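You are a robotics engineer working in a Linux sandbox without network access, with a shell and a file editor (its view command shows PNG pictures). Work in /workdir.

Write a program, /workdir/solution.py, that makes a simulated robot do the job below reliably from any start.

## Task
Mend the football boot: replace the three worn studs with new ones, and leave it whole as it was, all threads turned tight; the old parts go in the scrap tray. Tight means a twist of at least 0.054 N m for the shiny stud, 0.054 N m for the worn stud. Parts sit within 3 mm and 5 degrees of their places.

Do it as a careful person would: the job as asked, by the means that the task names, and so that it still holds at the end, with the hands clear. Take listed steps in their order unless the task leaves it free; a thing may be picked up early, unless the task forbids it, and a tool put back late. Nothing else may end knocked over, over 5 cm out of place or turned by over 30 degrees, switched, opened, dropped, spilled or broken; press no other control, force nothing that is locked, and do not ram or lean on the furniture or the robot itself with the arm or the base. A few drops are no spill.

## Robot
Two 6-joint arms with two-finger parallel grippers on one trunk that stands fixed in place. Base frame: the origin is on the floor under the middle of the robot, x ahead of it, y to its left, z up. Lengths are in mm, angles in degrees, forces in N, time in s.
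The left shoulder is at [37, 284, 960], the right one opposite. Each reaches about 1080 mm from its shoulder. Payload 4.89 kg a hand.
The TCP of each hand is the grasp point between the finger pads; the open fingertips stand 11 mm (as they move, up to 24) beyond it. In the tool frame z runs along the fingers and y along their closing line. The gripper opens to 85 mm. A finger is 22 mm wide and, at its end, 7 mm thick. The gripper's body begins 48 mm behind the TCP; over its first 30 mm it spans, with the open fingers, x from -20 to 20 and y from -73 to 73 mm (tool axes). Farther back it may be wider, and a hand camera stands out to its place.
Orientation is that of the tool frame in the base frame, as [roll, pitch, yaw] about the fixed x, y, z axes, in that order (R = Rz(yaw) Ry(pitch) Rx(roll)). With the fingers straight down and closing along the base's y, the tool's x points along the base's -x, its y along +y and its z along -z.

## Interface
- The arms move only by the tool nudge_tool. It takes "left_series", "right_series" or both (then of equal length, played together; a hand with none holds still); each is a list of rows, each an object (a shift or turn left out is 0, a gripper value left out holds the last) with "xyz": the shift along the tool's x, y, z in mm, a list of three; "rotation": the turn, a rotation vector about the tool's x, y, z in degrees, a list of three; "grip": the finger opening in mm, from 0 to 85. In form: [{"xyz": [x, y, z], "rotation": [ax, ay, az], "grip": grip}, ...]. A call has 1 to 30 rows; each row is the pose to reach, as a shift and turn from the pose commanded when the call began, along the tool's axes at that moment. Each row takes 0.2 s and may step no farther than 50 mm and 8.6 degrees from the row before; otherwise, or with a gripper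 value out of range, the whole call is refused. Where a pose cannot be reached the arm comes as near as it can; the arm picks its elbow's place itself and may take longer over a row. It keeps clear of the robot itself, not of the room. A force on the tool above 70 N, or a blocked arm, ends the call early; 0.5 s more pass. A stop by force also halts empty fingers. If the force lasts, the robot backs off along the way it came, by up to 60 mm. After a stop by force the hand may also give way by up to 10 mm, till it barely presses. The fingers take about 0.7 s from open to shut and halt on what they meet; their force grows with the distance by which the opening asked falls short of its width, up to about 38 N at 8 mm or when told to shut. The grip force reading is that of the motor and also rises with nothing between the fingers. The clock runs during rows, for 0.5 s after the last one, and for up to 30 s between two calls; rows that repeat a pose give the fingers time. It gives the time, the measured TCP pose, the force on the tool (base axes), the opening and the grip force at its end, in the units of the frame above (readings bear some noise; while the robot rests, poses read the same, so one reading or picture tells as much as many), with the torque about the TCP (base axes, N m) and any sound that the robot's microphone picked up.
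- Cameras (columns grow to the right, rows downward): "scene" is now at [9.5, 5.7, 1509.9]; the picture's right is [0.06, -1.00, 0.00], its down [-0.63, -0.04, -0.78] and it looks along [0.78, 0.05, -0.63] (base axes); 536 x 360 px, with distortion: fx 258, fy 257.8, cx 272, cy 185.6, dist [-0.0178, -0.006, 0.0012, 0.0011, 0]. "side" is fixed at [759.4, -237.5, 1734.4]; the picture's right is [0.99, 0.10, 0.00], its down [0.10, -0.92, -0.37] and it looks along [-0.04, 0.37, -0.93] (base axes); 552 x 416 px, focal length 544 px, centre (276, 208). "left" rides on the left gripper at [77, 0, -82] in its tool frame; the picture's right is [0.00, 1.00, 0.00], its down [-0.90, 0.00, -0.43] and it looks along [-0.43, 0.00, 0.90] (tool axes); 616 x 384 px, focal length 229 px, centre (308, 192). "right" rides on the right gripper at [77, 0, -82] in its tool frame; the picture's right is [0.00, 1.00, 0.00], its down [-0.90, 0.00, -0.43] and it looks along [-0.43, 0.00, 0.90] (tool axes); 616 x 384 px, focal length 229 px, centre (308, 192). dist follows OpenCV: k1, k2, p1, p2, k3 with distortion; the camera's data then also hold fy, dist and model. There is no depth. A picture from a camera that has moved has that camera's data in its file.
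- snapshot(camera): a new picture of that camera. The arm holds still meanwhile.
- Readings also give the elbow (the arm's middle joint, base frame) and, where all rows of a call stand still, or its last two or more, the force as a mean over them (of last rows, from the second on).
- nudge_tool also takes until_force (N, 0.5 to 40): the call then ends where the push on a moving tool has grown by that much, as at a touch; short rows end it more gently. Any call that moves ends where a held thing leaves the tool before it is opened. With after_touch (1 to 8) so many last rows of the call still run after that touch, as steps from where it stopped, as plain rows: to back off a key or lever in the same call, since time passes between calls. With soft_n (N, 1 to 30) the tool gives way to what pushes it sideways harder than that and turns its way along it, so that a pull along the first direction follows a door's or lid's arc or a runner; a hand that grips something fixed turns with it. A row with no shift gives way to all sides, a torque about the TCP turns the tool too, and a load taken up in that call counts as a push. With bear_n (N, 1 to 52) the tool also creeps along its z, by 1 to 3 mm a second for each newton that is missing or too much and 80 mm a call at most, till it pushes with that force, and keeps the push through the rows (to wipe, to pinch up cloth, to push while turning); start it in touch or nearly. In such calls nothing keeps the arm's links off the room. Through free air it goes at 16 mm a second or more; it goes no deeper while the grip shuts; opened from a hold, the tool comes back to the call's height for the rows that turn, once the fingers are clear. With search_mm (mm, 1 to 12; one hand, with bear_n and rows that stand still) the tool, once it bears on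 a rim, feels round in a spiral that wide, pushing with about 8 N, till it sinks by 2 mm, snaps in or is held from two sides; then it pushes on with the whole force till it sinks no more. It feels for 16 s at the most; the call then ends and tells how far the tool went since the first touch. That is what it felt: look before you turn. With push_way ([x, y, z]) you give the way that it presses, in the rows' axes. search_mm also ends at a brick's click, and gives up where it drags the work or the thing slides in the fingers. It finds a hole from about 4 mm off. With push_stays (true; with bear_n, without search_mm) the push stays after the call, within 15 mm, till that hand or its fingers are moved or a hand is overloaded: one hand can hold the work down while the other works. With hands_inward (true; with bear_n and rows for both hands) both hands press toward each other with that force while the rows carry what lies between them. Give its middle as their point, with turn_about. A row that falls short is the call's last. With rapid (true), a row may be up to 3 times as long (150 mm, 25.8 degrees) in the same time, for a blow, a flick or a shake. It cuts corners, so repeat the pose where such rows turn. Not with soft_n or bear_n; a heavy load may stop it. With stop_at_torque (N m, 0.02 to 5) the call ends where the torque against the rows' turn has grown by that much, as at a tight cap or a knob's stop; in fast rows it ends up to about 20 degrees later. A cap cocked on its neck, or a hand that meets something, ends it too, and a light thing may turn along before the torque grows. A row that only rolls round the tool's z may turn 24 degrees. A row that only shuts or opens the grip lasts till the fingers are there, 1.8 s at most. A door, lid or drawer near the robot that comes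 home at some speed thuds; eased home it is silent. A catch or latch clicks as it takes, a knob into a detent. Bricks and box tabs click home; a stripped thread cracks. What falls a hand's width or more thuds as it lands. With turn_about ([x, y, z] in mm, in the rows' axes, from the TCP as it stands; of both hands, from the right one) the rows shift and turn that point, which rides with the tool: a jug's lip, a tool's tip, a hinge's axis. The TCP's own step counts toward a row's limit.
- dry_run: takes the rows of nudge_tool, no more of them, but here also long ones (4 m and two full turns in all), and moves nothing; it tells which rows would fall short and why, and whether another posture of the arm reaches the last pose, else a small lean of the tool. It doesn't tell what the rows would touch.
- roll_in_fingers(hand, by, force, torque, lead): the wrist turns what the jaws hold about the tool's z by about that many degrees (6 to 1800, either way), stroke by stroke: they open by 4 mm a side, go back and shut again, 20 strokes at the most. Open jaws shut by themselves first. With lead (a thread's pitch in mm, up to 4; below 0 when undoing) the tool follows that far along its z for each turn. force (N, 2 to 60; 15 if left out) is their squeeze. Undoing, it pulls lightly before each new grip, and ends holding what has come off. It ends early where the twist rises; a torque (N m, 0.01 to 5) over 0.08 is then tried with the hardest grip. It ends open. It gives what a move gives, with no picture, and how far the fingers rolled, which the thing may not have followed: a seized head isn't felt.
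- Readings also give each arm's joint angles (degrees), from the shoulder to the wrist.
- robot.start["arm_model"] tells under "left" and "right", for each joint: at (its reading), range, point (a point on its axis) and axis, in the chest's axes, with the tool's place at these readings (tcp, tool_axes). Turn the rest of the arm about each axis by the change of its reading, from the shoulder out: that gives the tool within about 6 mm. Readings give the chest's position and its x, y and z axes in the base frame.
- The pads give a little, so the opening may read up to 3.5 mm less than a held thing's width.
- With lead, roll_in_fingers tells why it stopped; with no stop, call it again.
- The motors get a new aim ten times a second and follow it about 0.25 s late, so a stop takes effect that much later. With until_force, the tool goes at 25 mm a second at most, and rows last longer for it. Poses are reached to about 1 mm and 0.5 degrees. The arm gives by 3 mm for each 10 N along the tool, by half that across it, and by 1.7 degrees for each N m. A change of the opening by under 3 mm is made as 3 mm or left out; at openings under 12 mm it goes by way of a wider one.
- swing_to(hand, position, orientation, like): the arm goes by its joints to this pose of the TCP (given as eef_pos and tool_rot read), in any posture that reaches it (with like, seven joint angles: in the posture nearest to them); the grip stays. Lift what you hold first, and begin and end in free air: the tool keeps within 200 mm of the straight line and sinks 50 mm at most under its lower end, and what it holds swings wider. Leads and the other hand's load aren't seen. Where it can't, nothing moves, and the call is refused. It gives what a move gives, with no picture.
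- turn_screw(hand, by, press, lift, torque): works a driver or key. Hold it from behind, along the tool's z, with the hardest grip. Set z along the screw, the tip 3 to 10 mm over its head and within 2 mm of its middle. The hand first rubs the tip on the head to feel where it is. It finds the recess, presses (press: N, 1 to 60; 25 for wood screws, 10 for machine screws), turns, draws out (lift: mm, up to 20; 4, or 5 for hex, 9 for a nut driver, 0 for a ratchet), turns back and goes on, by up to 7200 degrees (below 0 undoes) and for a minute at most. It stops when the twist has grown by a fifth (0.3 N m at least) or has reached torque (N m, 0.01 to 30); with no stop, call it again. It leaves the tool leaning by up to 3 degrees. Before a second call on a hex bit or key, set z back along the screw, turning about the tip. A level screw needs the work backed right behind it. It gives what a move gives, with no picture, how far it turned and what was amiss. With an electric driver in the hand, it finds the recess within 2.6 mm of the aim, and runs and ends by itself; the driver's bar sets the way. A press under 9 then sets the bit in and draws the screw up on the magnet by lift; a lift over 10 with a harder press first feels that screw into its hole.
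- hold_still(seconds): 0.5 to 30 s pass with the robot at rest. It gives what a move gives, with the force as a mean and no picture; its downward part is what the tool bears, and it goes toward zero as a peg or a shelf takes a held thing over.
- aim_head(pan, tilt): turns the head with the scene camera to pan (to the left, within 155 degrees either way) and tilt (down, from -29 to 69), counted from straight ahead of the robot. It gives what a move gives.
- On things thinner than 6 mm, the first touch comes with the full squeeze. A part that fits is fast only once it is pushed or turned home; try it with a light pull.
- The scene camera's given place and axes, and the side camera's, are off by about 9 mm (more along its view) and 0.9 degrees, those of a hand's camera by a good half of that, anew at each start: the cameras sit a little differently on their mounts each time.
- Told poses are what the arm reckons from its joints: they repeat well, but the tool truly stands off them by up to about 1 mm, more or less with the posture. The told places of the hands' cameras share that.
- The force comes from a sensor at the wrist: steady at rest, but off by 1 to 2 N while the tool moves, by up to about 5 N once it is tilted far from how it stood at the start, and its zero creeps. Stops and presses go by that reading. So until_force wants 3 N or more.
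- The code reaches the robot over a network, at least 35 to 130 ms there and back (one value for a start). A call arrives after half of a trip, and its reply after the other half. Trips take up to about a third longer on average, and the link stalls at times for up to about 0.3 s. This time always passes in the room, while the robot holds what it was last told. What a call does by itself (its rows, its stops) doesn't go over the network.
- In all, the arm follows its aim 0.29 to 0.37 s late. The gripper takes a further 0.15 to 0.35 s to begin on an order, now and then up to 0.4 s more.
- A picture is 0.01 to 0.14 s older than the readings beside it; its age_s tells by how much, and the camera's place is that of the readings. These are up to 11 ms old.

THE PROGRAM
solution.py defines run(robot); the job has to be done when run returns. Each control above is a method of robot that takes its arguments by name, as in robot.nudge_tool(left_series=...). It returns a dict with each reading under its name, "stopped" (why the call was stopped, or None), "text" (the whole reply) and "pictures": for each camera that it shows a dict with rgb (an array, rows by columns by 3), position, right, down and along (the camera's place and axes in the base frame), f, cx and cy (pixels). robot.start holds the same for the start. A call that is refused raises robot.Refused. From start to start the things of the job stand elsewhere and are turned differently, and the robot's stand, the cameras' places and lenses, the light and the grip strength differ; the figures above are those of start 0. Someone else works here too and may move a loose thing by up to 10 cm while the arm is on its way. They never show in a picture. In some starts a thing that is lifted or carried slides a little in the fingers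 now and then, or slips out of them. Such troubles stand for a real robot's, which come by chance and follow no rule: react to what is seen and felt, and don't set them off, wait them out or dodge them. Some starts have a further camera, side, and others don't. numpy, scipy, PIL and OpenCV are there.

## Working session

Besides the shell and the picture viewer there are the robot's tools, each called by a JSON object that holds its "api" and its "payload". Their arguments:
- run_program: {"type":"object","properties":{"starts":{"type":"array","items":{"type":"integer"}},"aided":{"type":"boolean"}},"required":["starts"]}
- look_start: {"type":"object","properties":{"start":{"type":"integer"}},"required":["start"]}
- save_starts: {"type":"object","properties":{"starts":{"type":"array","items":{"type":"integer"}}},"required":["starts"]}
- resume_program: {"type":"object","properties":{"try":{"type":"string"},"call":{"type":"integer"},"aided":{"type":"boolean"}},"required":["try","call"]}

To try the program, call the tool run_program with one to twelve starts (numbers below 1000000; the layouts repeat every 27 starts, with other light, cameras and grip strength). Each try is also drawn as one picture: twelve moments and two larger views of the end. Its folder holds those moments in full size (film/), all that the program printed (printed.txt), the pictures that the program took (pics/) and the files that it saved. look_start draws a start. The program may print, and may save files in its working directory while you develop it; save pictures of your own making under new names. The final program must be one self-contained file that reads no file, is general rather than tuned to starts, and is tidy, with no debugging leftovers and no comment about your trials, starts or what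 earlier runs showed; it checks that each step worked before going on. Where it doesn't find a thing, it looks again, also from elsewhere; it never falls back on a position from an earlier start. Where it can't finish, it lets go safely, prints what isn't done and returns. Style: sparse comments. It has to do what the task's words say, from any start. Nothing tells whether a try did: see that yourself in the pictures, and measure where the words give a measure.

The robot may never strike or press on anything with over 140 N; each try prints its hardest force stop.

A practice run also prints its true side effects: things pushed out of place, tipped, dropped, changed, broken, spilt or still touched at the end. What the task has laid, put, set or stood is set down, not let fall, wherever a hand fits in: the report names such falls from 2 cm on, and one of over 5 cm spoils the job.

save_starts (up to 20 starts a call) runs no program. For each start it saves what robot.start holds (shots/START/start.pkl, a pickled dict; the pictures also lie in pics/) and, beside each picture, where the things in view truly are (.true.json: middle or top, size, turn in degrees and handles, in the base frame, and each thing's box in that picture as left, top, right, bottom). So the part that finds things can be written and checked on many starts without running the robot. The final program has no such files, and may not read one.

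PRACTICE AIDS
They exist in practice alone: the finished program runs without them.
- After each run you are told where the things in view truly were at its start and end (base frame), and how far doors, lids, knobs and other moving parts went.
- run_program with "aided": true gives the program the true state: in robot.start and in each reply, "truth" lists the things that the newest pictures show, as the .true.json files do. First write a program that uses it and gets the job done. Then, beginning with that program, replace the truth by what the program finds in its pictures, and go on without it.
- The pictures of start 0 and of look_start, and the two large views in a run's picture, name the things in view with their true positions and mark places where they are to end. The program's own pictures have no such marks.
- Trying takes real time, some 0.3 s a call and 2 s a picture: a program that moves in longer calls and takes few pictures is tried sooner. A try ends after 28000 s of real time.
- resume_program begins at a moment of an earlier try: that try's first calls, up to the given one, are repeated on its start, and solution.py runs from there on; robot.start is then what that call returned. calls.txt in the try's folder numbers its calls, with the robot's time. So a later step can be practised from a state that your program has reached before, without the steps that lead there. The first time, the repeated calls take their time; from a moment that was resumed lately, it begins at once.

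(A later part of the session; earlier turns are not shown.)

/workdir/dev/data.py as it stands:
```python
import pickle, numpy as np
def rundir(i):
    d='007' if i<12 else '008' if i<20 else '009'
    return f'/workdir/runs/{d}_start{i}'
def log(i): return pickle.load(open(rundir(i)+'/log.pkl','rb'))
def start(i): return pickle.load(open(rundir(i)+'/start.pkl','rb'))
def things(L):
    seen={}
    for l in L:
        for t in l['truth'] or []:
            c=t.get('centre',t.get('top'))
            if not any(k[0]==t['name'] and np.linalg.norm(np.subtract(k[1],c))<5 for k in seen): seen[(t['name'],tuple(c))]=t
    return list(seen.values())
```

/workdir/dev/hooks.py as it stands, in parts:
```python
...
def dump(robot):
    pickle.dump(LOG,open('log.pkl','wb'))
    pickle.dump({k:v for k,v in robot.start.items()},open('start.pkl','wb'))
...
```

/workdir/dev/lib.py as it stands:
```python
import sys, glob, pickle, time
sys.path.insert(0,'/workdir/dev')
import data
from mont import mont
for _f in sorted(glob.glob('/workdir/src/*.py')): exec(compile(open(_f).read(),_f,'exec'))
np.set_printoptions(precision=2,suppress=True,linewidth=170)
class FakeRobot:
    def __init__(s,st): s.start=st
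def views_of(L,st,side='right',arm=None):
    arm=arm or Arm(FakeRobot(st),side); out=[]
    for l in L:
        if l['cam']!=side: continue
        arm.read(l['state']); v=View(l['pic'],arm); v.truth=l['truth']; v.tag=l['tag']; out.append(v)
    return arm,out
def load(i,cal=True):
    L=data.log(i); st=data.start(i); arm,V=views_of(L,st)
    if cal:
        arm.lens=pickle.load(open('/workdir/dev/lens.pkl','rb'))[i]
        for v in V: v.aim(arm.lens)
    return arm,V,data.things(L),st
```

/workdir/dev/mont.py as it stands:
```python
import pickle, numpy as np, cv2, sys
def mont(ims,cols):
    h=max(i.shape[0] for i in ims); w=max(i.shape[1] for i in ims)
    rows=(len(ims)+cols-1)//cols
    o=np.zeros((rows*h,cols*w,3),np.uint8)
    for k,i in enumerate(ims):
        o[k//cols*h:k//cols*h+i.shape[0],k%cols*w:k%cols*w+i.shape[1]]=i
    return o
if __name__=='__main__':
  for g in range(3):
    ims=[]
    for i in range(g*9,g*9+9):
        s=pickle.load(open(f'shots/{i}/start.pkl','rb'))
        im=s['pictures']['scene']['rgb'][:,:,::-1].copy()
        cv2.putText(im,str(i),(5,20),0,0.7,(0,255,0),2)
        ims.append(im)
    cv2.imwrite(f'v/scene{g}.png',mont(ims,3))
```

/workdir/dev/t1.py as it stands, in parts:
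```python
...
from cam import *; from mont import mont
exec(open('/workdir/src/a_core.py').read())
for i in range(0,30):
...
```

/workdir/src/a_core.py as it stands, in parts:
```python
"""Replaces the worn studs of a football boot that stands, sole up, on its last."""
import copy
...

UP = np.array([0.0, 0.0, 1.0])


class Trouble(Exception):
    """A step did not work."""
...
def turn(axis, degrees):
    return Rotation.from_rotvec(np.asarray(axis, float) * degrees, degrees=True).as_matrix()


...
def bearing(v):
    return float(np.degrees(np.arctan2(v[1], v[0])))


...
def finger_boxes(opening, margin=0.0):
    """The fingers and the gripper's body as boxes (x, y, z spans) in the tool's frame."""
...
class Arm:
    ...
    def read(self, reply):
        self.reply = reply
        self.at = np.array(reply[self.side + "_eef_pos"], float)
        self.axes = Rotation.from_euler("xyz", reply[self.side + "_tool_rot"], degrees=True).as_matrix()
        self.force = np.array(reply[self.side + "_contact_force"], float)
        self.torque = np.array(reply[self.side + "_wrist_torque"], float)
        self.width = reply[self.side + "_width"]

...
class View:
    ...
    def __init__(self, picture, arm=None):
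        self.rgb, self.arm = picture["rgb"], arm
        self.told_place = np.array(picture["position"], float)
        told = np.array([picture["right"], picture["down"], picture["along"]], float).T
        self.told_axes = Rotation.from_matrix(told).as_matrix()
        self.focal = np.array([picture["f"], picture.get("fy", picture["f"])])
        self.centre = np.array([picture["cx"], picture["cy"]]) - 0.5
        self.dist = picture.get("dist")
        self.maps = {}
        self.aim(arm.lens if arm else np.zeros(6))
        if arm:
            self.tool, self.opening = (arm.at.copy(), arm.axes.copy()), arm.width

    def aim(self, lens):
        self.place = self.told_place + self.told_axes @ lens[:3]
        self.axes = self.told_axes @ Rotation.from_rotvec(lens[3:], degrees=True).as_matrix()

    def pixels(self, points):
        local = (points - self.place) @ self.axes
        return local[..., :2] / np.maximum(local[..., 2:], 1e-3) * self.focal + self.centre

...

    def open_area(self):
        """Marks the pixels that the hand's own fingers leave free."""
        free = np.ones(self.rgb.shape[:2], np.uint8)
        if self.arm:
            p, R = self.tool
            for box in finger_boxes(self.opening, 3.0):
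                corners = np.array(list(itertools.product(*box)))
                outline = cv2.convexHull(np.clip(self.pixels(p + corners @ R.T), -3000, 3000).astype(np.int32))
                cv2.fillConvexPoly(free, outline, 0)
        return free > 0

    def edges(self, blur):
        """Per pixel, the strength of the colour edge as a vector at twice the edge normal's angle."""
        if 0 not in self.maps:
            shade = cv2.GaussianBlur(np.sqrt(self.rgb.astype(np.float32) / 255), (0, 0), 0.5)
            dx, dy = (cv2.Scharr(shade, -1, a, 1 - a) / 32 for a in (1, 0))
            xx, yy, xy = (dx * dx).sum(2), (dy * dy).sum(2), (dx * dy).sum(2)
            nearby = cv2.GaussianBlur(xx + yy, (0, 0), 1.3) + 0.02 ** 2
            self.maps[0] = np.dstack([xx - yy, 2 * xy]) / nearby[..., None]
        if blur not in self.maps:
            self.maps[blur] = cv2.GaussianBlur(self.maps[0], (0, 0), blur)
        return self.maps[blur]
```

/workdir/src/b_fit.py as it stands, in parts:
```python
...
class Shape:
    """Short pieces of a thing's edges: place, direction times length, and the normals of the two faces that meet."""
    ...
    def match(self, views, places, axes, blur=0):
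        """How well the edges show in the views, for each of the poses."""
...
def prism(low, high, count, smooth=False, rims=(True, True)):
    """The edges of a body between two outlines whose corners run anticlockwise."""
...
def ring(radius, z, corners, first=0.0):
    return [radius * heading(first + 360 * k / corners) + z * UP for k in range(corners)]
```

View /workdir/v/m.png

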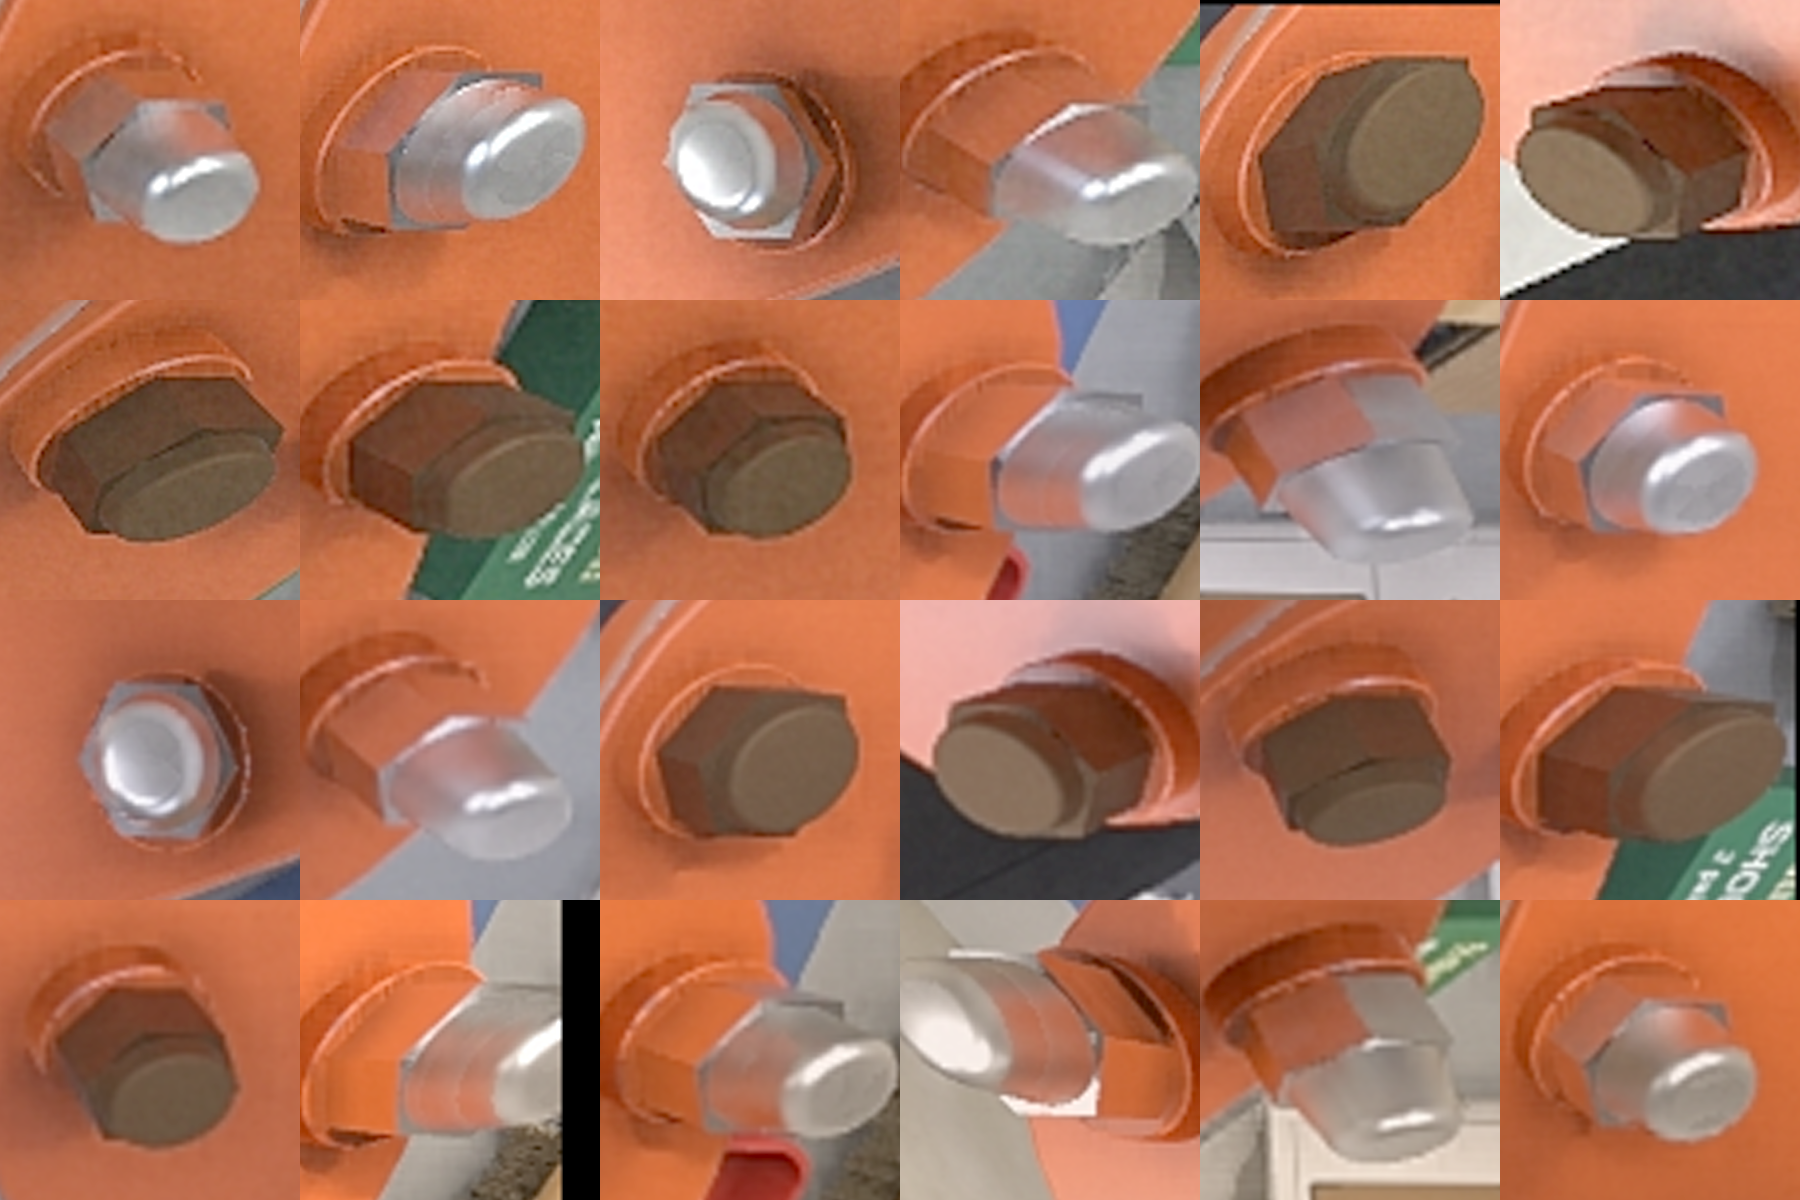

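```bash
cd /workdir; cat >> src/b_fit.py <<'E'


def oblong(length, width, z):
    return [(a * length / 2, b * width / 2, z) for a, b in ((1, 1), (-1, 1), (-1, -1), (1, -1))]


class StudShape(Shape):
    """The origin is the middle of the hexagon's underside; z points to the tip, a flat faces x."""

    def __init__(self, tip_radius, height):
        hexagon = [ring(FLATS / np.sqrt(3), z, 6, 30) for z in (0, HEXAGON)]
        cone = ring(7.6, HEXAGON, 16), ring(tip_radius, height, 16)
        thread = [ring(2.3, z, 8) for z in (-THREAD, 0)]
        super().__init__(prism(*hexagon, (3, 3)) + prism(*cone, (3, 1), True, (False, True))
                         + prism(*thread, (2, 1), True, (True, False)), self.hidden)
        self.height = height
        self.hull = np.vstack([*hexagon, cone[1], thread[0]])
        self.middle = np.array([0.0, 0.0, 0.42 * height])

    def hidden(self, points, eye):
        out = np.zeros((len(eye), len(points)), bool)
        for z, radius in ((0, 8.2), (HEXAGON, 7.4), ((HEXAGON + self.height) / 2, 6.3)):
            share = (z - points[:, 2]) / (eye[:, 2:] - points[:, 2] + 1e-3)
            x, y = (points[:, k] + share * (eye[:, k:k + 1] - points[:, k]) for k in (0, 1))
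            out |= (share > 1e-3) & (share < 1) & (x * x + y * y < radius ** 2)
        return out


NEW, WORN = StudShape(5.9, 18.8), StudShape(7.0, 12.2)
E
python - <<'E'
s=open('src/a_core.py').read()
s=s.replace('''UP = np.array([0.0, 0.0, 1.0])
''','''UP = np.array([0.0, 0.0, 1.0])
FLATS, HEXAGON, THREAD, PITCH = 16.0, 9.7, 4.8, 0.8     # a stud: across flats, lengths, thread pitch
''')
open('src/a_core.py','w').write(s)
E
cd dev; cat > t_rect.py <<'E'
from lib import *
def plan(v,img,z,o,s,n):
    K=np.array([[v.focal[0],0,v.centre[0]],[0,v.focal[1],v.centre[1]],[0,0,1]])
    H=K@v.axes.T@np.array([[s,0,o[0]-v.place[0]],[0,s,o[1]-v.place[1]],[0,0,z-v.place[2]]])
    return cv2.warpPerspective(img,H,(n,n),flags=cv2.INTER_LINEAR|cv2.WARP_INVERSE_MAP)
ims=[]
for i in (0,22):
    arm,V,T,st=load(i)
    b=[t for t in T if t['name']=='football boot'][0]['centre']
    o=np.array(b[:2])-300
    for z in (741,751,898):
        S=np.array([np.where(plan(v,v.open_area().astype(np.float32),z,o,1,600)[...,None]>.99,plan(v,v.rgb,z,o,1,600),np.nan) for v in V],np.float32)
        if z==751:
            hs=np.array([cv2.cvtColor(np.nan_to_num(s).astype(np.uint8),cv2.COLOR_RGB2HSV) for s in S])
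            S[(hs[...,0]<13)&(hs[...,1]>120)]=np.nan
        im=np.nan_to_num(np.nanmedian(S,0)).astype(np.uint8)[:,:,::-1].copy()
        im=(255*(im/255)**.6).astype(np.uint8)
        for k in range(0,600,50): cv2.putText(im,str(k-300),(k,10),0,.35,(0,255,0)); cv2.putText(im,str(k-300),(0,k),0,.35,(0,255,0))
        ims.append(im)
cv2.imwrite('/workdir/v/m.png',mont(ims,3))
E
python t_rect.py 2>/dev/null
```

```text
(no output)
```

View /workdir/v/m.png

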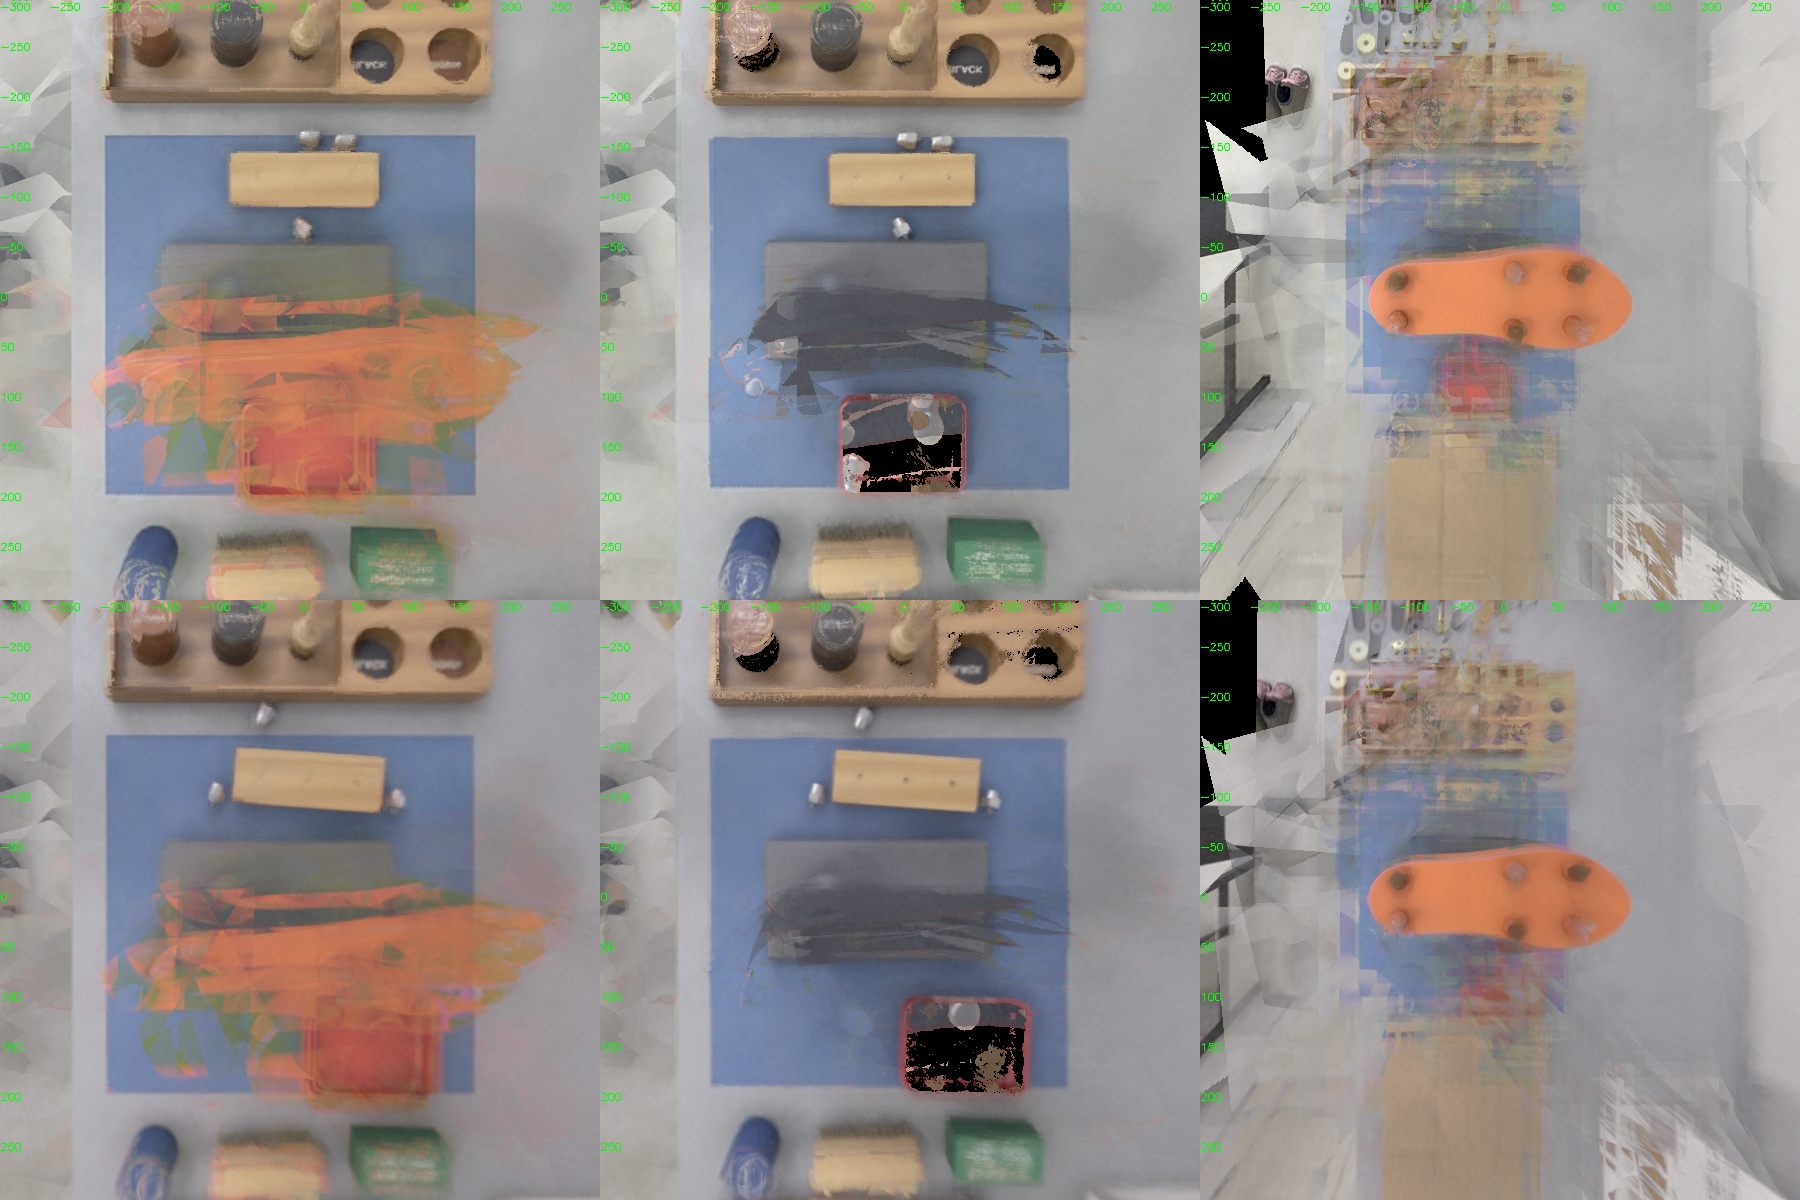

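```bash
cd /workdir; cat > src/d_scene.py <<'E'


# ---------------------------------------------------------------- the bench

def tinted(rgb, name):
    low, high = {"sole": ((4, 110, 90), (13, 255, 255)), "tray": ((-8, 130, 50), (3, 255, 255)),
                 "mat": ((100, 65, 30), (120, 255, 255)), "wood": ((14, 85, 90), (26, 200, 255)),
                 "grey": ((-20, 0, 45), (160, 45, 255))}[name]
    hsv = cv2.cvtColor(rgb, cv2.COLOR_RGB2HSV).astype(int)
    hsv[..., 0] -= 180 * (hsv[..., 0] > 160)
    return np.all((hsv >= low) & (hsv <= high), -1)


def disc(radius):
    return cv2.getStructuringElement(cv2.MORPH_ELLIPSE, (2 * radius + 1,) * 2)


def outlines(mask, opening=1, closing=3):
    """The outlines of a mask's patches, the largest first."""
    mask = cv2.morphologyEx(mask.astype(np.uint8), cv2.MORPH_OPEN, disc(opening))
    mask = cv2.morphologyEx(mask, cv2.MORPH_CLOSE, disc(closing))
    found = cv2.findContours(mask, cv2.RETR_EXTERNAL, cv2.CHAIN_APPROX_NONE)[0]
    return [c[:, 0] for c in sorted(found, key=cv2.contourArea, reverse=True) if len(c) > 12]


def middle_and_yaw(outline):
    m = cv2.moments(outline[:, :2].astype(np.float32))
    return (np.array([m["m10"], m["m01"]]) / m["m00"],
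            float(np.degrees(np.arctan2(2 * m["mu11"], m["mu20"] - m["mu02"]) / 2)))


class Thing:
    """A shape at a place."""

    def __init__(self, shape, place, axes, score=0.0):
        self.shape, self.place, self.axes, self.score = shape, place, axes, score

    def at(self, local):
        return self.place + np.asarray(local, float) @ self.axes.T


class Bench:
    """What stands on the table, as a plan in millimetre cells, and how much room it leaves."""
    CELLS = 700
    PLATE, RACK, TRAY = (220, 120, 10), (140, 50, 20), (120, 90, 25)
    BOSS, TRAY_FLOOR = 4.0, 4.0

    def __init__(self, middle):
        self.corner = np.round(middle[:2]) - self.CELLS / 2
        self.blocks, self.sole = {}, None
        self.sockets, self.loose = [], []
        self.rack = self.tray = None

    def plan(self, view, image, z, cell=1):
        """An image of a view laid onto the level plane at z."""
        lens = np.array([[view.focal[0], 0, view.centre[0]], [0, view.focal[1], view.centre[1]], [0, 0, 1]])
        to_view = lens @ view.axes.T @ np.column_stack([[cell, 0, 0], [0, cell, 0], np.r_[self.corner, z] - view.place])
        count = self.CELLS // cell
        laid = cv2.warpPerspective(image, to_view, (count, count), flags=cv2.INTER_LINEAR | cv2.WARP_INVERSE_MAP)
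        laid[np.add.outer(to_view[2, 1] * np.arange(count), to_view[2, 0] * np.arange(count)) + to_view[2, 2] < 20] = 0
        return laid

    def unhidden(self, view, z):
        """The pixels in which neither the fingers nor the boot hide the level z."""
        free = view.open_area().astype(np.uint8) * 255
        if self.sole is not None and z < self.boss - 30:
            boot = np.vstack([self.sole[::8] + UP * rise for rise in (15, -75)])
            if np.min((boot - view.place) @ view.axes[:, 2]) < 10:
                boot = boot[(boot - view.place) @ view.axes[:, 2] > 10]
            if len(boot):
                cv2.fillConvexPoly(free, cv2.convexHull(view.pixels(boot).astype(np.int32)), 0)
        return free

    def mosaic(self, views, z):
        """The level z from above, as the median of the views, and how many of them see each cell."""
        seen = np.array([self.plan(v, self.unhidden(v, z), z) == 255 for v in views])
        stack = np.array([self.plan(v, v.rgb, z) for v in views])
        stack[~seen] = 255
        count = seen.sum(0)
        return np.take_along_axis(np.sort(stack, 0), (np.maximum(count - 1, 0) // 2)[None, ..., None], 0)[0], count

    def level(self, views, inside, outside, low, high):
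        """The height at which the views agree best on the border between two colours."""
        masks = []
        for v in views:
            rgb, free = cv2.blur(v.rgb, (3, 3)), self.unhidden(v, low) > 0
            within = tinted(rgb, inside)
            masks.append(np.dstack([within & free, (tinted(rgb, outside) if outside else ~within) & free]).astype(np.float32))

        def discord(z, cell):
            votes = sum(self.plan(v, m, z, cell) for v, m in zip(views, masks))
            return np.sum(votes[..., 0] * votes[..., 1]) / max(np.sum(votes[..., 0] ** 2), 1)

        rough = min(np.arange(low, high, 8.0), key=lambda z: discord(z, 4))
        return min(rough + np.arange(-7, 7.5, 1.0), key=lambda z: discord(z, 2))

    # -- room

    def cells(self, points):
        return np.clip(np.rint(points[..., :2] - self.corner).astype(int), 0, self.CELLS - 1)

    def area(self, shapes):
        mask = np.zeros((self.CELLS,) * 2, np.uint8)
        for points in shapes:
            cv2.fillPoly(mask, [np.rint((np.asarray(points)[:, :2] - self.corner) * 8).astype(np.int32)], 1, shift=3)
        return mask

    def block(self, name, mask, top):
        """Enters something solid that reaches from the table up to a height."""
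        outside, inside = (cv2.distanceTransform(m.astype(np.uint8), cv2.DIST_L2, 5) for m in (mask == 0, mask > 0))
        self.blocks[name] = (np.minimum(outside, 999) - np.maximum(inside - 1, 0), top)

    def room(self, points, skip=()):
        """How far points are from the nearest solid thing; the table is not counted."""
        cells = self.cells(points)
        index, least = cells[..., 1] * self.CELLS + cells[..., 0], np.full(points.shape[:-1], 999.0)
        for name, (distance, top) in self.blocks.items():
            if name not in skip:
                beside, above = distance.ravel()[index], points[..., 2] - top
                least = np.minimum(least, np.where((beside > 0) & (above > 0), np.hypot(beside, above), np.maximum(beside, above)))
        return least

    def within(self, name, point, margin=0.0):
        x, y = self.cells(point)
        return name in self.blocks and self.blocks[name][0][y, x] <= margin

    # -- finding things

    def find_sole(self, views, z):
        picture, count = self.mosaic(views, z)
        for outline in outlines(tinted(picture, "sole") & (count >= 2), 2, 12):
            length, width = sorted(cv2.minAreaRect(outline)[1], reverse=True)
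            if 200 < length < 340 and 70 < width < 130:
                self.sole = np.column_stack([outline + self.corner, np.full(len(outline), z)])
                return
        raise Trouble("the boot is not to be seen")

    def find_studs_on_sole(self, views):
        z = self.sole[0, 2]
        picture, _ = self.mosaic(views, z + 14)
        odd = cv2.GaussianBlur((~tinted(picture, "sole") | (picture[..., 0] < 130)).astype(np.float32), (0, 0), 3.5)
        odd *= cv2.erode(self.area([self.sole]), disc(10))
        self.sockets = []
        for y, x in np.argwhere((odd == cv2.dilate(odd, disc(14))) & (odd > 0.3)):
            if any(np.linalg.norm(s.place[:2] - self.corner - (x, y)) < 20 for s in self.sockets):
                continue
            rough = np.r_[self.corner + (x, y), z + 6]
            grid = np.array(list(itertools.product(range(-6, 7, 2), range(-6, 7, 2), range(-8, 9, 2))))
            fits = []
            for shape in (NEW, WORN):
                near = views_of(views, rough, 5)
                place = rough + grid[shape.match(near, rough + grid, np.tile(np.eye(3), (len(grid), 1, 1)), 1.0).argmax()]
                fits += [Thing(shape, *shape.fit(near, place, turn(UP, spin), [1, 1, 1, 0, 0, 10])) for spin in (0, 30)]
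            dark = np.median(picture[y - 3:y + 4, x - 3:x + 4, 2]) < 0.5 * np.median(picture[y - 3:y + 4, x - 3:x + 4, 0]) + 30
            self.sockets.append(max(fits, key=lambda f: f.score))
            self.sockets[-1].info = (picture[y,x], [round(f.score,2) for f in fits])


def views_of(views, point, most):
    """The nearest views that have a point well inside their free area."""
    def shows(view):
        x, y = np.rint(view.pixels(point)).astype(int)
        rows, columns = view.rgb.shape[:2]
        return ((point - view.place) @ view.axes[:, 2] > 40 and 14 <= x < columns - 14 and 14 <= y < rows - 14
                and view.open_area()[y - 10:y + 11, x - 10:x + 11].all())
    return sorted(filter(shows, views), key=lambda v: np.linalg.norm(v.place - point))[:most]
E
python - <<'E'
s=open('src/a_core.py').read()
a=s.index('    def open_area'); b=s.index('    def edges')
s=s[:a]+'''    def open_area(self):
        """Marks the pixels that the hand's own fingers leave free."""
        if "open" not in self.maps:
            free = np.ones(self.rgb.shape[:2], np.uint8)
            for box in finger_boxes(self.opening, 3.0) if self.arm else ():
                corners = self.tool[0] + np.array(list(itertools.product(*box))) @ self.tool[1].T
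                cv2.fillConvexPoly(free, cv2.convexHull(np.clip(self.pixels(corners), -3000, 3000).astype(np.int32)), 0)
            self.maps["open"] = free > 0
        return self.maps["open"]

'''+s[b:]
s=s.replace('''        self.dist = picture.get("dist")
        self.maps = {}
''','''        self.dist = picture.get("dist")
        self.maps = {}
''').replace('''    def aim(self, lens):
''','''    def aim(self, lens):
        self.maps.pop("open", None)
''')
open('src/a_core.py','w').write(s)
s=open('dev/lib.py').read().replace('views_of','logged_views'); open('dev/lib.py','w').write(s)
E
cd dev; cat > t_sc.py <<'E'
from lib import *
for i in map(int,sys.argv[1:]):
    arm,V,T,st=load(i)
    b=np.array([t for t in T if t['name']=='football boot'][0]['centre'])
    B=Bench(b+[20,-15,0]); t=time.time()
    zs=B.level(V,'sole',None,780,1000); t1=time.time()
    B.find_sole(V,zs); B.boss=zs+4;t2=time.time()
    zt=B.level(V,'mat','grey',zs-260,zs-60); t3=time.time()
    B.find_studs_on_sole(V); t4=time.time()
    print(i,zs,zt,middle_and_yaw(B.sole),np.diff([t,t1,t2,t3,t4]))
    for s in B.sockets:
        tt=min((t for t in T if 'stud' in t['name']),key=lambda t:np.linalg.norm(t['centre']-s.place))
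        print('   ',tt['name'],s.shape is WORN,s.place-[*tt['centre'][:2],902],'%.0f'%bearing(s.axes[:,0]),s.info)
E
python t_sc.py 0 1 9 13 16
```

```text
0 895.0 745.0 (array([823.78,  13.5 ]), 1.492111245220722) [0.6  0.33 0.58 1.35]
    shiny stud False [ 0.1  -0.49 -0.15] 1 (array([133, 122, 122], dtype=uint8), [0.85, 0.83, 0.53, 0.53])
    worn stud True [-0.52 -1.28  0.97] 58 (array([84, 60, 40], dtype=uint8), [0.6, 0.59, 0.9, 0.91])
    worn stud True [-0.02 -0.28  1.03] -1 (array([90, 65, 45], dtype=uint8), [0.57, 0.57, 0.81, 0.81])
    worn stud True [ 49.4   27.59 -12.1 ] 14 (array([140, 126, 123], dtype=uint8), [0.07, 0.08, 0.18, 0.19])
    shiny stud False [-0.03 -0.29  0.65] 3 (array([152, 149, 150], dtype=uint8), [0.73, 0.73, 0.53, 0.53])
    worn stud True [ 0.05 -0.8   0.58] 60 (array([81, 61, 39], dtype=uint8), [0.62, 0.61, 0.91, 0.91])
    shiny stud False [ 0.17 -0.39 -0.4 ] 1 (array([144, 140, 134], dtype=uint8), [0.78, 0.78, 0.46, 0.46])
1 894.0 746.0 (array([823.35, 112.92]), 1.7578646976711192) [0.58 0.29 0.54 1.47]
    shiny stud False [-0.05 -1.05 -0.2 ] 0 (array([142, 127, 129], dtype=uint8), [0.78, 0.78, 0.43, 0.42])
    worn stud True [-0.76 -0.86  0.59] 2 (array([81, 55, 38], dtype=uint8), [0.55, 0.55, 0.91, 0.91])
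    worn stud True [ 0.62 -0.83  0.1 ] 2 (array([85, 63, 44], dtype=uint8), [0.52, 0.53, 0.84, 0.83])
    shiny stud True [ 42.71 -13.36  -9.7 ] 13 (array([121, 115, 116], dtype=uint8), [0.05, 0.06, 0.19, 0.19])
    shiny stud False [ 0.43 -0.98 -0.42] -0 (array([142, 124, 124], dtype=uint8), [0.7, 0.7, 0.55, 0.55])
    shiny stud True [53.49  5.65  6.31] -24 (array([139,  88,  46], dtype=uint8), [0.15, 0.17, 0.23, 0.22])
    worn stud True [ 0.34 -1.36 -0.25] -1 (array([82, 56, 38], dtype=uint8), [0.54, 0.52, 0.74, 0.74])
    shiny stud False [ 0.04 -0.94 -0.9 ] 62 (array([136, 125, 126], dtype=uint8), [0.62, 0.64, 0.4, 0.4])
9 894.0 742.0 (array([822.03,  13.14]), 1.5052498707634345) [0.61 0.3  0.57 1.31]
    shiny stud False [-1.41 -1.55 -0.28] 60 (array([156, 132, 126], dtype=uint8), [0.55, 0.57, 0.41, 0.41])
    worn stud True [-1.43 -0.62 -1.56] 1 (array([82, 54, 34], dtype=uint8), [0.48, 0.47, 0.7, 0.7])
    worn stud True [-0.72 -0.26 -0.84] 3 (array([92, 63, 40], dtype=uint8), [0.47, 0.47, 0.76, 0.76])
    shiny stud True [ 44.55 -18.24 -11.79] -24 (array([141, 126, 122], dtype=uint8), [0.04, 0.04, 0.19, 0.18])
    shiny stud False [-0.71 -0.38 -1.16] -2 (array([159, 143, 140], dtype=uint8), [0.9, 0.9, 0.68, 0.68])
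    worn stud True [-0.92 -0.9  -0.96] 2 (array([86, 56, 35], dtype=uint8), [0.55, 0.55, 0.81, 0.81])
    shiny stud False [-2.22 -1.31 -0.68] 54 (array([150, 141, 132], dtype=uint8), [0.44, 0.46, 0.38, 0.38])
13 892.0 744.0 (array([823.85,  63.03]), 1.4653376973923649) [0.57 0.28 0.55 1.43]
    shiny stud False [-0.6  -1.33 -0.83] 5 (array([125, 106, 112], dtype=uint8), [0.71, 0.7, 0.46, 0.46])
    worn stud True [-0.66 -0.77 -0.48] -1 (array([66, 47, 33], dtype=uint8), [0.61, 0.61, 0.87, 0.86])
    worn stud True [ 0.21 -0.96 -0.55] 1 (array([70, 53, 37], dtype=uint8), [0.46, 0.47, 0.78, 0.78])
    shiny stud True [ 44.15  -9.83 -14.34] 12 (array([121, 106, 113], dtype=uint8), [0.05, 0.05, 0.19, 0.19])
    shiny stud False [ 0.22 -1.14 -1.15] -0 (array([144, 141, 145], dtype=uint8), [0.6, 0.6, 0.41, 0.41])
    worn stud False [-51.08   1.51   5.94] 36 (array([138,  73,  45], dtype=uint8), [0.08, 0.12, 0.11, 0.11])
    shiny stud False [ 0.03 -1.32 -1.81] 4 (array([131, 105, 105], dtype=uint8), [0.56, 0.56, 0.5, 0.5])
    worn stud True [ 0.26 -1.27 -1.4 ] 1 (array([72, 50, 35], dtype=uint8), [0.54, 0.53, 0.76, 0.76])
16 894.0 744.0 (array([ 804.68, -359.9 ]), -43.20056254215704) [0.58 0.28 0.56 1.61]
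    shiny stud True [ 19.22 -52.33 -13.69] -14 (array([124, 103, 102], dtype=uint8), [0.12, 0.12, 0.18, 0.18])
    worn stud True [ 0.55  0.63 -0.94] 15 (array([72, 52, 32], dtype=uint8), [0.5, 0.5, 0.93, 0.93])
    shiny stud False [-0.89 -0.38 -0.94] 16 (array([125, 105, 101], dtype=uint8), [0.68, 0.68, 0.44, 0.44])
    shiny stud False [-0.37  0.54 -0.96] 18 (array([126, 109, 108], dtype=uint8), [0.6, 0.6, 0.38, 0.37])
    worn stud False [22.97 -8.46 -8.36] 5 (array([127,  83,  42], dtype=uint8), [0.14, 0.13, 0.13, 0.14])
    worn stud True [-0.4  -0.06 -0.96] 15 (array([76, 53, 34], dtype=uint8), [0.39, 0.38, 0.82, 0.82])
    worn stud True [-25.15  21.56   7.34] -2 (array([123,  84,  41], dtype=uint8), [0.15, 0.17, 0.19, 0.19])
    worn stud True [-1.05 -0.05 -0.25] 16 (array([85, 65, 42], dtype=uint8), [0.4, 0.4, 0.91, 0.91])
    shiny stud False [-0.44  0.33 -2.11] 12 (array([179, 145, 139], dtype=uint8), [0.6, 0.6, 0.37, 0.37])
```

```bash
cd /workdir; python - <<'E'
s=open('src/d_scene.py').read()
a=s.index('    def level(self'); b=s.index('    # -- room')
s=s[:a]+s[b:]
a=s.index('    def find_sole(self'); b=s.index('def views_of')
s=s[:a]+'''    def find_sole(self, views, guess):
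        """Takes the height at which the views agree best on the sole's outline."""
        masks = []
        for v in views:
            orange = tinted(cv2.blur(v.rgb, (3, 3)), "sole")
            masks.append(np.dstack([orange & v.open_area(), ~orange & v.open_area()]).astype(np.float32))

        def discord(z):
            votes = sum(self.plan(v, m, z, 3) for v, m in zip(views, masks))
            return np.sum(votes[..., 0] * votes[..., 1]) / max(np.sum(votes[..., 0] ** 2), 1)

        z = min(guess + np.arange(-90, 91, 10.0), key=discord)
        z = min(z + np.arange(-8, 9, 2.0), key=discord) + 3
        self.sole = None
        picture, count = self.mosaic(views, z)
        for outline in outlines(tinted(picture, "sole") & (count >= 2), 2, 12):
            length, width = sorted(cv2.minAreaRect(outline)[1], reverse=True)
            if 200 < length < 340 and 70 < width < 130:
                self.sole, self.boss = np.column_stack([outline + self.corner, np.full(len(outline), z)]), z + self.BOSS
                return
        raise Trouble("the boot is not to be seen")

    def find_studs_on_sole(self, views):
        picture, _ = self.mosaic(views, self.boss + 10)
        odd = cv2.GaussianBlur((~tinted(picture, "sole") | (picture[..., 0] < 130)).astype(np.float32), (0, 0), 3.5)
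        odd *= cv2.erode(self.area([self.sole]), disc(10))
        grid = np.array(list(itertools.product(range(-6, 7, 2), range(-6, 7, 2), range(-8, 9, 2))))
        self.sockets = []
        for x, y in peaks(odd, 14, 0.3):
            rough = np.r_[self.corner + (x, y), self.boss]
            near, fits = views_of(views, rough, 6), []
            for shape in (NEW, WORN) if len(near) > 1 else ():
                place = rough + grid[shape.match(near, rough + grid, np.tile(np.eye(3), (len(grid), 1, 1)), 1.0).argmax()]
                fits += [Thing(shape, *shape.fit(near, place, turn(UP, spin), [1, 1, 1, 0, 0, 10])) for spin in (0, 30)]
            best = max(fits, key=lambda f: f.score, default=None)
            if best and best.score > 0.33 and all(np.linalg.norm(best.place - s.place) > 20 for s in self.sockets):
                self.sockets.append(best)
        if not self.sockets:
            raise Trouble("no stud is to be seen on the sole")
        self.boss = float(np.median([s.place[2] for s in self.sockets]))
        self.sole[:, 2] = self.boss - self.BOSS

    def find_stand(self, views):
        """Finds the base plate of the last, and by it the height of the mat."""
        middle, yaw = middle_and_yaw(self.sole)
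        shape, axes = box_shape(self.PLATE), turn(UP, yaw)
        grid = np.array(list(itertools.product(range(-45, 46, 3), range(-6, 7, 3), range(-200, -119, 3))))
        places = np.r_[middle, self.boss] + grid @ axes.T
        near = views_of(views, np.r_[middle, self.boss - 160], 8)
        place = places[shape.match(near, places, np.tile(axes, (len(grid), 1, 1)), 2.0).argmax()]
        self.plate = Thing(shape, *shape.fit(near, place, axes, [2, 2, 2, 0, 0, 1.2], count=240))
        self.mat = self.plate.place[2]

    def find_box(self, views, size, colour):
        picture, count = self.mosaic(views, self.mat + size[2])
        shape, fits = box_shape(size, 10 if colour == "tray" else 0), []
        for outline in outlines(tinted(picture, colour) & (count >= 1), 2, 3):
            middle, sides, yaw = cv2.minAreaRect(outline)
            if np.abs(np.sort(sides)[::-1] - size[:2]).max() < 16:
                place, axes = np.r_[self.corner + middle, self.mat], turn(UP, yaw + 90 * (sides[0] < sides[1]))
                near = views_of(views, place + UP * size[2], 6)
                if near:
                    fits.append(Thing(shape, *shape.fit(near, place, axes, [2, 2, 0.5, 0, 0, 1.5], (2.5, 1.5, 1.0, 0.6, 0, 0))))
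        return max(fits, key=lambda f: f.score, default=None)

    def find_clutter(self, views):
        """Whatever is neither mat nor table counts as 45 mm high at its edge, and twice that farther in."""
        picture, count = self.mosaic(views, self.mat)
        blue = tinted(picture, "mat")
        self.mat_area = self.area([cv2.convexHull(np.vstack([o for o in outlines(blue, 2, 3) if len(o) > 300]))[:, 0] + self.corner])
        other = ~tinted(picture, "grey") & (count > 0) & (cv2.dilate(self.mat_area, disc(6)) == 0)
        clutter = self.area([o + self.corner for o in outlines(other, 3, 5) if cv2.contourArea(o) > 700])
        self.block("clutter", clutter, self.mat + 45)
        self.block("tall clutter", cv2.erode(clutter, disc(24)), self.mat + 90)

    def enter_things(self):
        for name, thing, size in (("plate", self.plate, self.PLATE), ("rack", self.rack, self.RACK),
                                  ("tray", self.tray, self.TRAY)):
            self.blocks.pop(name, None)
            if thing:
                self.block(name, self.area([thing.at(oblong(*size))]), self.mat + size[2])
        self.block("boot", self.area([self.sole]), self.boss - self.BOSS)


def box_shape(size, rounding=0):
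    pieces = prism(oblong(*size[:2], 0), oblong(*size), (1, 16), rims=(False, True))
    return Shape([p for p in pieces if np.min(np.abs(p[0][:2]) - np.array(size[:2]) / 2) <= -rounding])


def peaks(values, spacing, least):
    """The (x, y) cells of the highest local maxima."""
    found = np.argwhere((values == cv2.dilate(values, disc(spacing))) & (values > least))
    return found[np.argsort(-values[tuple(found.T)])][:, ::-1]


'''+s[b:]
open('src/d_scene.py','w').write(s)
E
cd dev; cat > t_sc.py <<'E'
from lib import *
ims=[]
for i in map(int,sys.argv[1:]):
    arm,V,T,st=load(i)
    tr=lambda n:[t for t in T if t['name']==n][0]
    b=np.array(tr('football boot')['centre'])
    B=Bench(b+[20,-15,0]); t=time.time()
    B.find_sole(V,870); z0=B.boss
    B.find_studs_on_sole(V); B.find_stand(V)
    B.rack=B.find_box(V,B.RACK,'wood'); B.tray=B.find_box(V,B.TRAY,'tray'); B.find_clutter(V); B.enter_things()
    d=lambda th,t: '%s %.1f s%.2f'%(th.place-[*t.get('centre',t.get('top'))[:2],741],(bearing(th.axes[:,0])-t['yaw']+90)%180-90,th.score) if th else None
    print(i,z0,'%.1f'%B.boss,[int(s.shape is WORN) for s in B.sockets],'plate',d(B.plate,tr('football boot')),'rack',d(B.rack,tr('stud rack')),'tray',d(B.tray,tr('scrap tray')),'%.1f'%(time.time()-t))
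    im,_=B.mosaic(V,B.mat+10); im=im[:,:,::-1].copy()
    for n,(dist,top) in B.blocks.items(): im[np.abs(dist)<0.6]=(0,255,0)
    im[cv2.morphologyEx(B.mat_area,cv2.MORPH_GRADIENT,disc(1))>0]=(255,255,0)
    ims.append(im[60:640,60:640])
    pickle.dump({k:v for k,v in B.__dict__.items() if k not in('sockets','plate','rack','tray')}|{k:(getattr(B,k).place,getattr(B,k).axes) for k in('plate','rack','tray') if getattr(B,k)},open(f'/tmp/bench{i}.pkl','wb'))
cv2.imwrite('/workdir/v/m.png',mont([ims[k] for k in np.linspace(0,len(ims)-1,6).astype(int)],3))
E
python t_sc.py $(seq 0 26)
```

```text
0 903.0 902.6 [1, 1, 1, 0, 0, 0] plate [-24.04   0.46   6.13] -0.2 s0.40 rack [-0.59 -0.41  2.44] -0.1 s1.57 tray [-2.38 -4.98  4.48] 0.4 s0.31 3.6
1 901.0 901.7 [1, 1, 1, 0, 0, 0] plate [-22.6   -0.17   6.58] -0.2 s0.66 rack [-0.65 -0.79  3.19] -0.1 s1.50 tray [-8.58 -2.79  8.4 ] -1.5 s0.25 3.4
2 903.0 902.0 [1, 0, 1, 0, 1, 0] plate [-23.4    0.69   5.24] -0.1 s0.58 rack [-0.7  -0.23  2.08] 0.0 s1.59 tray [-7.95  0.61  6.89] -2.0 s0.22 3.4
3 901.0 902.5 [1, 1, 1, 0, 0, 0] plate [-21.4    0.36   5.42] -0.1 s0.47 rack [ 0.25 -1.11  1.55] -0.2 s1.68 tray [-0.45 -4.79  2.87] 0.2 s0.36 3.2
4 901.0 901.3 [1, 1, 1, 0, 0, 0] plate [-24.88   0.41   5.69] -0.0 s0.47 rack [-0.97 -0.63  2.51] -0.0 s1.42 tray [-1.5  -6.16  3.94] -0.1 s0.49 3.2
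5 899.0 901.8 [1, 1, 1, 0, 0, 0] plate [-22.93   1.09   5.45] 0.1 s0.57 rack [-0.46 -0.33  2.58] 0.1 s1.51 tray [ 0.33 -2.43  2.56] -1.1 s0.27 3.2
6 901.0 901.4 [1, 1, 1, 0, 0, 0] plate [-14.17  -2.26  -7.41] 1.8 s0.28 rack [ 0.86 -1.21 -4.89] -0.1 s0.91 tray [ 0.96  0.57 -4.88] -2.7 s0.21 3.2
7 901.0 901.8 [1, 1, 1, 0, 0, 0] plate [-21.42   2.18   5.04] -0.0 s0.62 rack [0.66 0.48 1.59] -0.5 s1.77 tray [ 1.34 -2.84  2.85] 3.5 s0.38 3.0
8 901.0 901.3 [1, 1, 1, 0, 0, 0] plate [-23.52   1.49   4.47] -0.0 s0.50 rack [-0.48 -0.03  1.38] 0.1 s1.44 tray [-7.48 -2.76  6.82] 0.1 s0.27 3.1
9 899.0 901.0 [1, 1, 1, 0, 0, 0] plate [-24.97   1.22   3.57] -0.1 s0.50 rack [-1.48 -0.2   0.59] -0.1 s1.45 tray [-5.29 -2.64  5.21] 0.5 s0.15 3.1
10 901.0 901.6 [1, 1, 1, 0, 0, 0] plate [-22.73   0.48   4.95] -0.1 s0.54 rack [-0.2  -0.51  1.73] -0.3 s1.60 tray [-1.51  1.42  5.92] -0.8 s0.24 3.4
11 899.0 902.0 [1, 1, 1, 0, 0, 0] plate [-23.59   2.44   4.14] 0.2 s0.51 rack [0.12 0.53 0.71] -0.1 s1.67 tray [-1.68 -0.81  6.67] 0.3 s0.33 3.5
12 901.0 901.4 [1, 1, 1, 0, 0, 0] plate [-24.56   1.25   4.73] 0.1 s0.40 rack [-0.68  0.03  1.66] 0.4 s1.66 tray [-2.17 -4.27  3.58] 0.2 s0.29 3.2
13 901.0 901.0 [1, 0, 1, 1, 0, 0] plate [-23.43  -0.23   5.03] -0.1 s0.51 rack [-0.61 -1.22  2.27] -0.0 s1.39 tray [-0.01 -5.34  2.22] 0.4 s0.35 3.3
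14 903.0 902.2 [1, 1, 1, 0, 0, 0] plate [-22.69   2.     5.62] 0.2 s0.55 rack [-0.24  0.46  3.19] 0.1 s1.43 tray [ 0.57 -2.55  4.68] 1.0 s0.42 3.4
15 903.0 902.2 [1, 0, 1, 1, 0, 0] plate [-23.01  -0.1    6.79] -0.0 s0.55 rack [-1.31 -0.26  3.74] -0.2 s1.45 tray [-5.38 -3.32  4.41] -1.8 s0.24 3.4
16 901.0 901.0 [1, 1, 1, 0, 0, 0] plate [-16.94  18.83   5.04] 0.1 s0.42 rack [-1.04  0.42  2.2 ] 0.2 s1.39 tray [-10.61   4.21   5.04] 0.7 s0.25 3.5
17 901.0 902.1 [1, 1, 1, 0, 0, 0] plate [-22.72   0.2    4.65] -0.0 s0.56 rack [-0.39 -1.35  1.66] -0.3 s1.62 tray [-3.86 -4.15  1.83] 0.4 s0.48 3.2
18 901.0 901.6 [1, 1, 1, 0, 0, 0] plate [-22.93   1.81   4.33] 0.1 s0.48 rack [-0.1   0.22  0.8 ] -0.1 s1.70 tray [-5.75 -1.22  5.78] -0.9 s0.31 3.3
19 901.0 901.9 [1, 1, 1, 0, 0, 0] plate [-23.12   1.56   5.38] -0.0 s0.52 rack [0.34 0.2  2.29] -0.1 s1.36 tray [-6.31 -2.5   2.67] -0.5 s0.36 3.3
20 901.0 900.9 [1, 1, 1, 0, 0, 0] plate [-23.78   1.88   4.17] 0.0 s0.44 rack [0.18 0.11 0.75] 0.1 s1.60 tray [-3.04 -1.89  1.75] -0.1 s0.27 3.2
21 901.0 901.9 [1, 1, 1, 0, 0, 0] plate [-23.92   0.63   5.58] -0.3 s0.54 rack [-0.34 -0.1   2.81] -0.1 s1.46 tray [-2.63 -4.34  4.96] 0.4 s0.33 3.2
22 901.0 901.3 [1, 1, 1, 0, 0, 0] plate [-23.8   -0.1    4.63] -0.0 s0.39 rack [-0.65 -0.03  1.49] -0.1 s1.48 tray [-2.61 -3.75  1.41] 2.0 s0.26 3.1
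23 901.0 901.7 [1, 1, 1, 0, 0, 0] plate [-22.63   0.71   5.46] -0.2 s0.44 rack [0.03 0.19 1.42] -0.0 s1.50 tray [-3.06 -5.17  5.23] -0.1 s0.32 3.2
24 901.0 901.1 [1, 1, 1, 0, 0, 0] plate [-24.72   0.47   3.89] -0.0 s0.47 rack [-0.57 -0.95  0.56] 0.4 s1.59 tray [-2.06 -1.89  4.14] 1.2 s0.26 3.2
25 901.0 901.6 [1, 1, 1, 0, 0, 0] plate [-22.72   1.04   4.04] 0.0 s0.44 rack [-0.82 -0.5   1.47] 0.1 s1.50 tray [-2.07 -3.7   2.76] -1.1 s0.32 3.1
26 901.0 902.3 [1, 1, 1, 0, 0, 0] plate [-21.58   1.02   5.07] 0.0 s0.63 rack [ 1.35 -0.17  1.69] -0.2 s1.58 tray [ 3.15 -2.41  2.4 ] 0.3 s0.28 3.3
```

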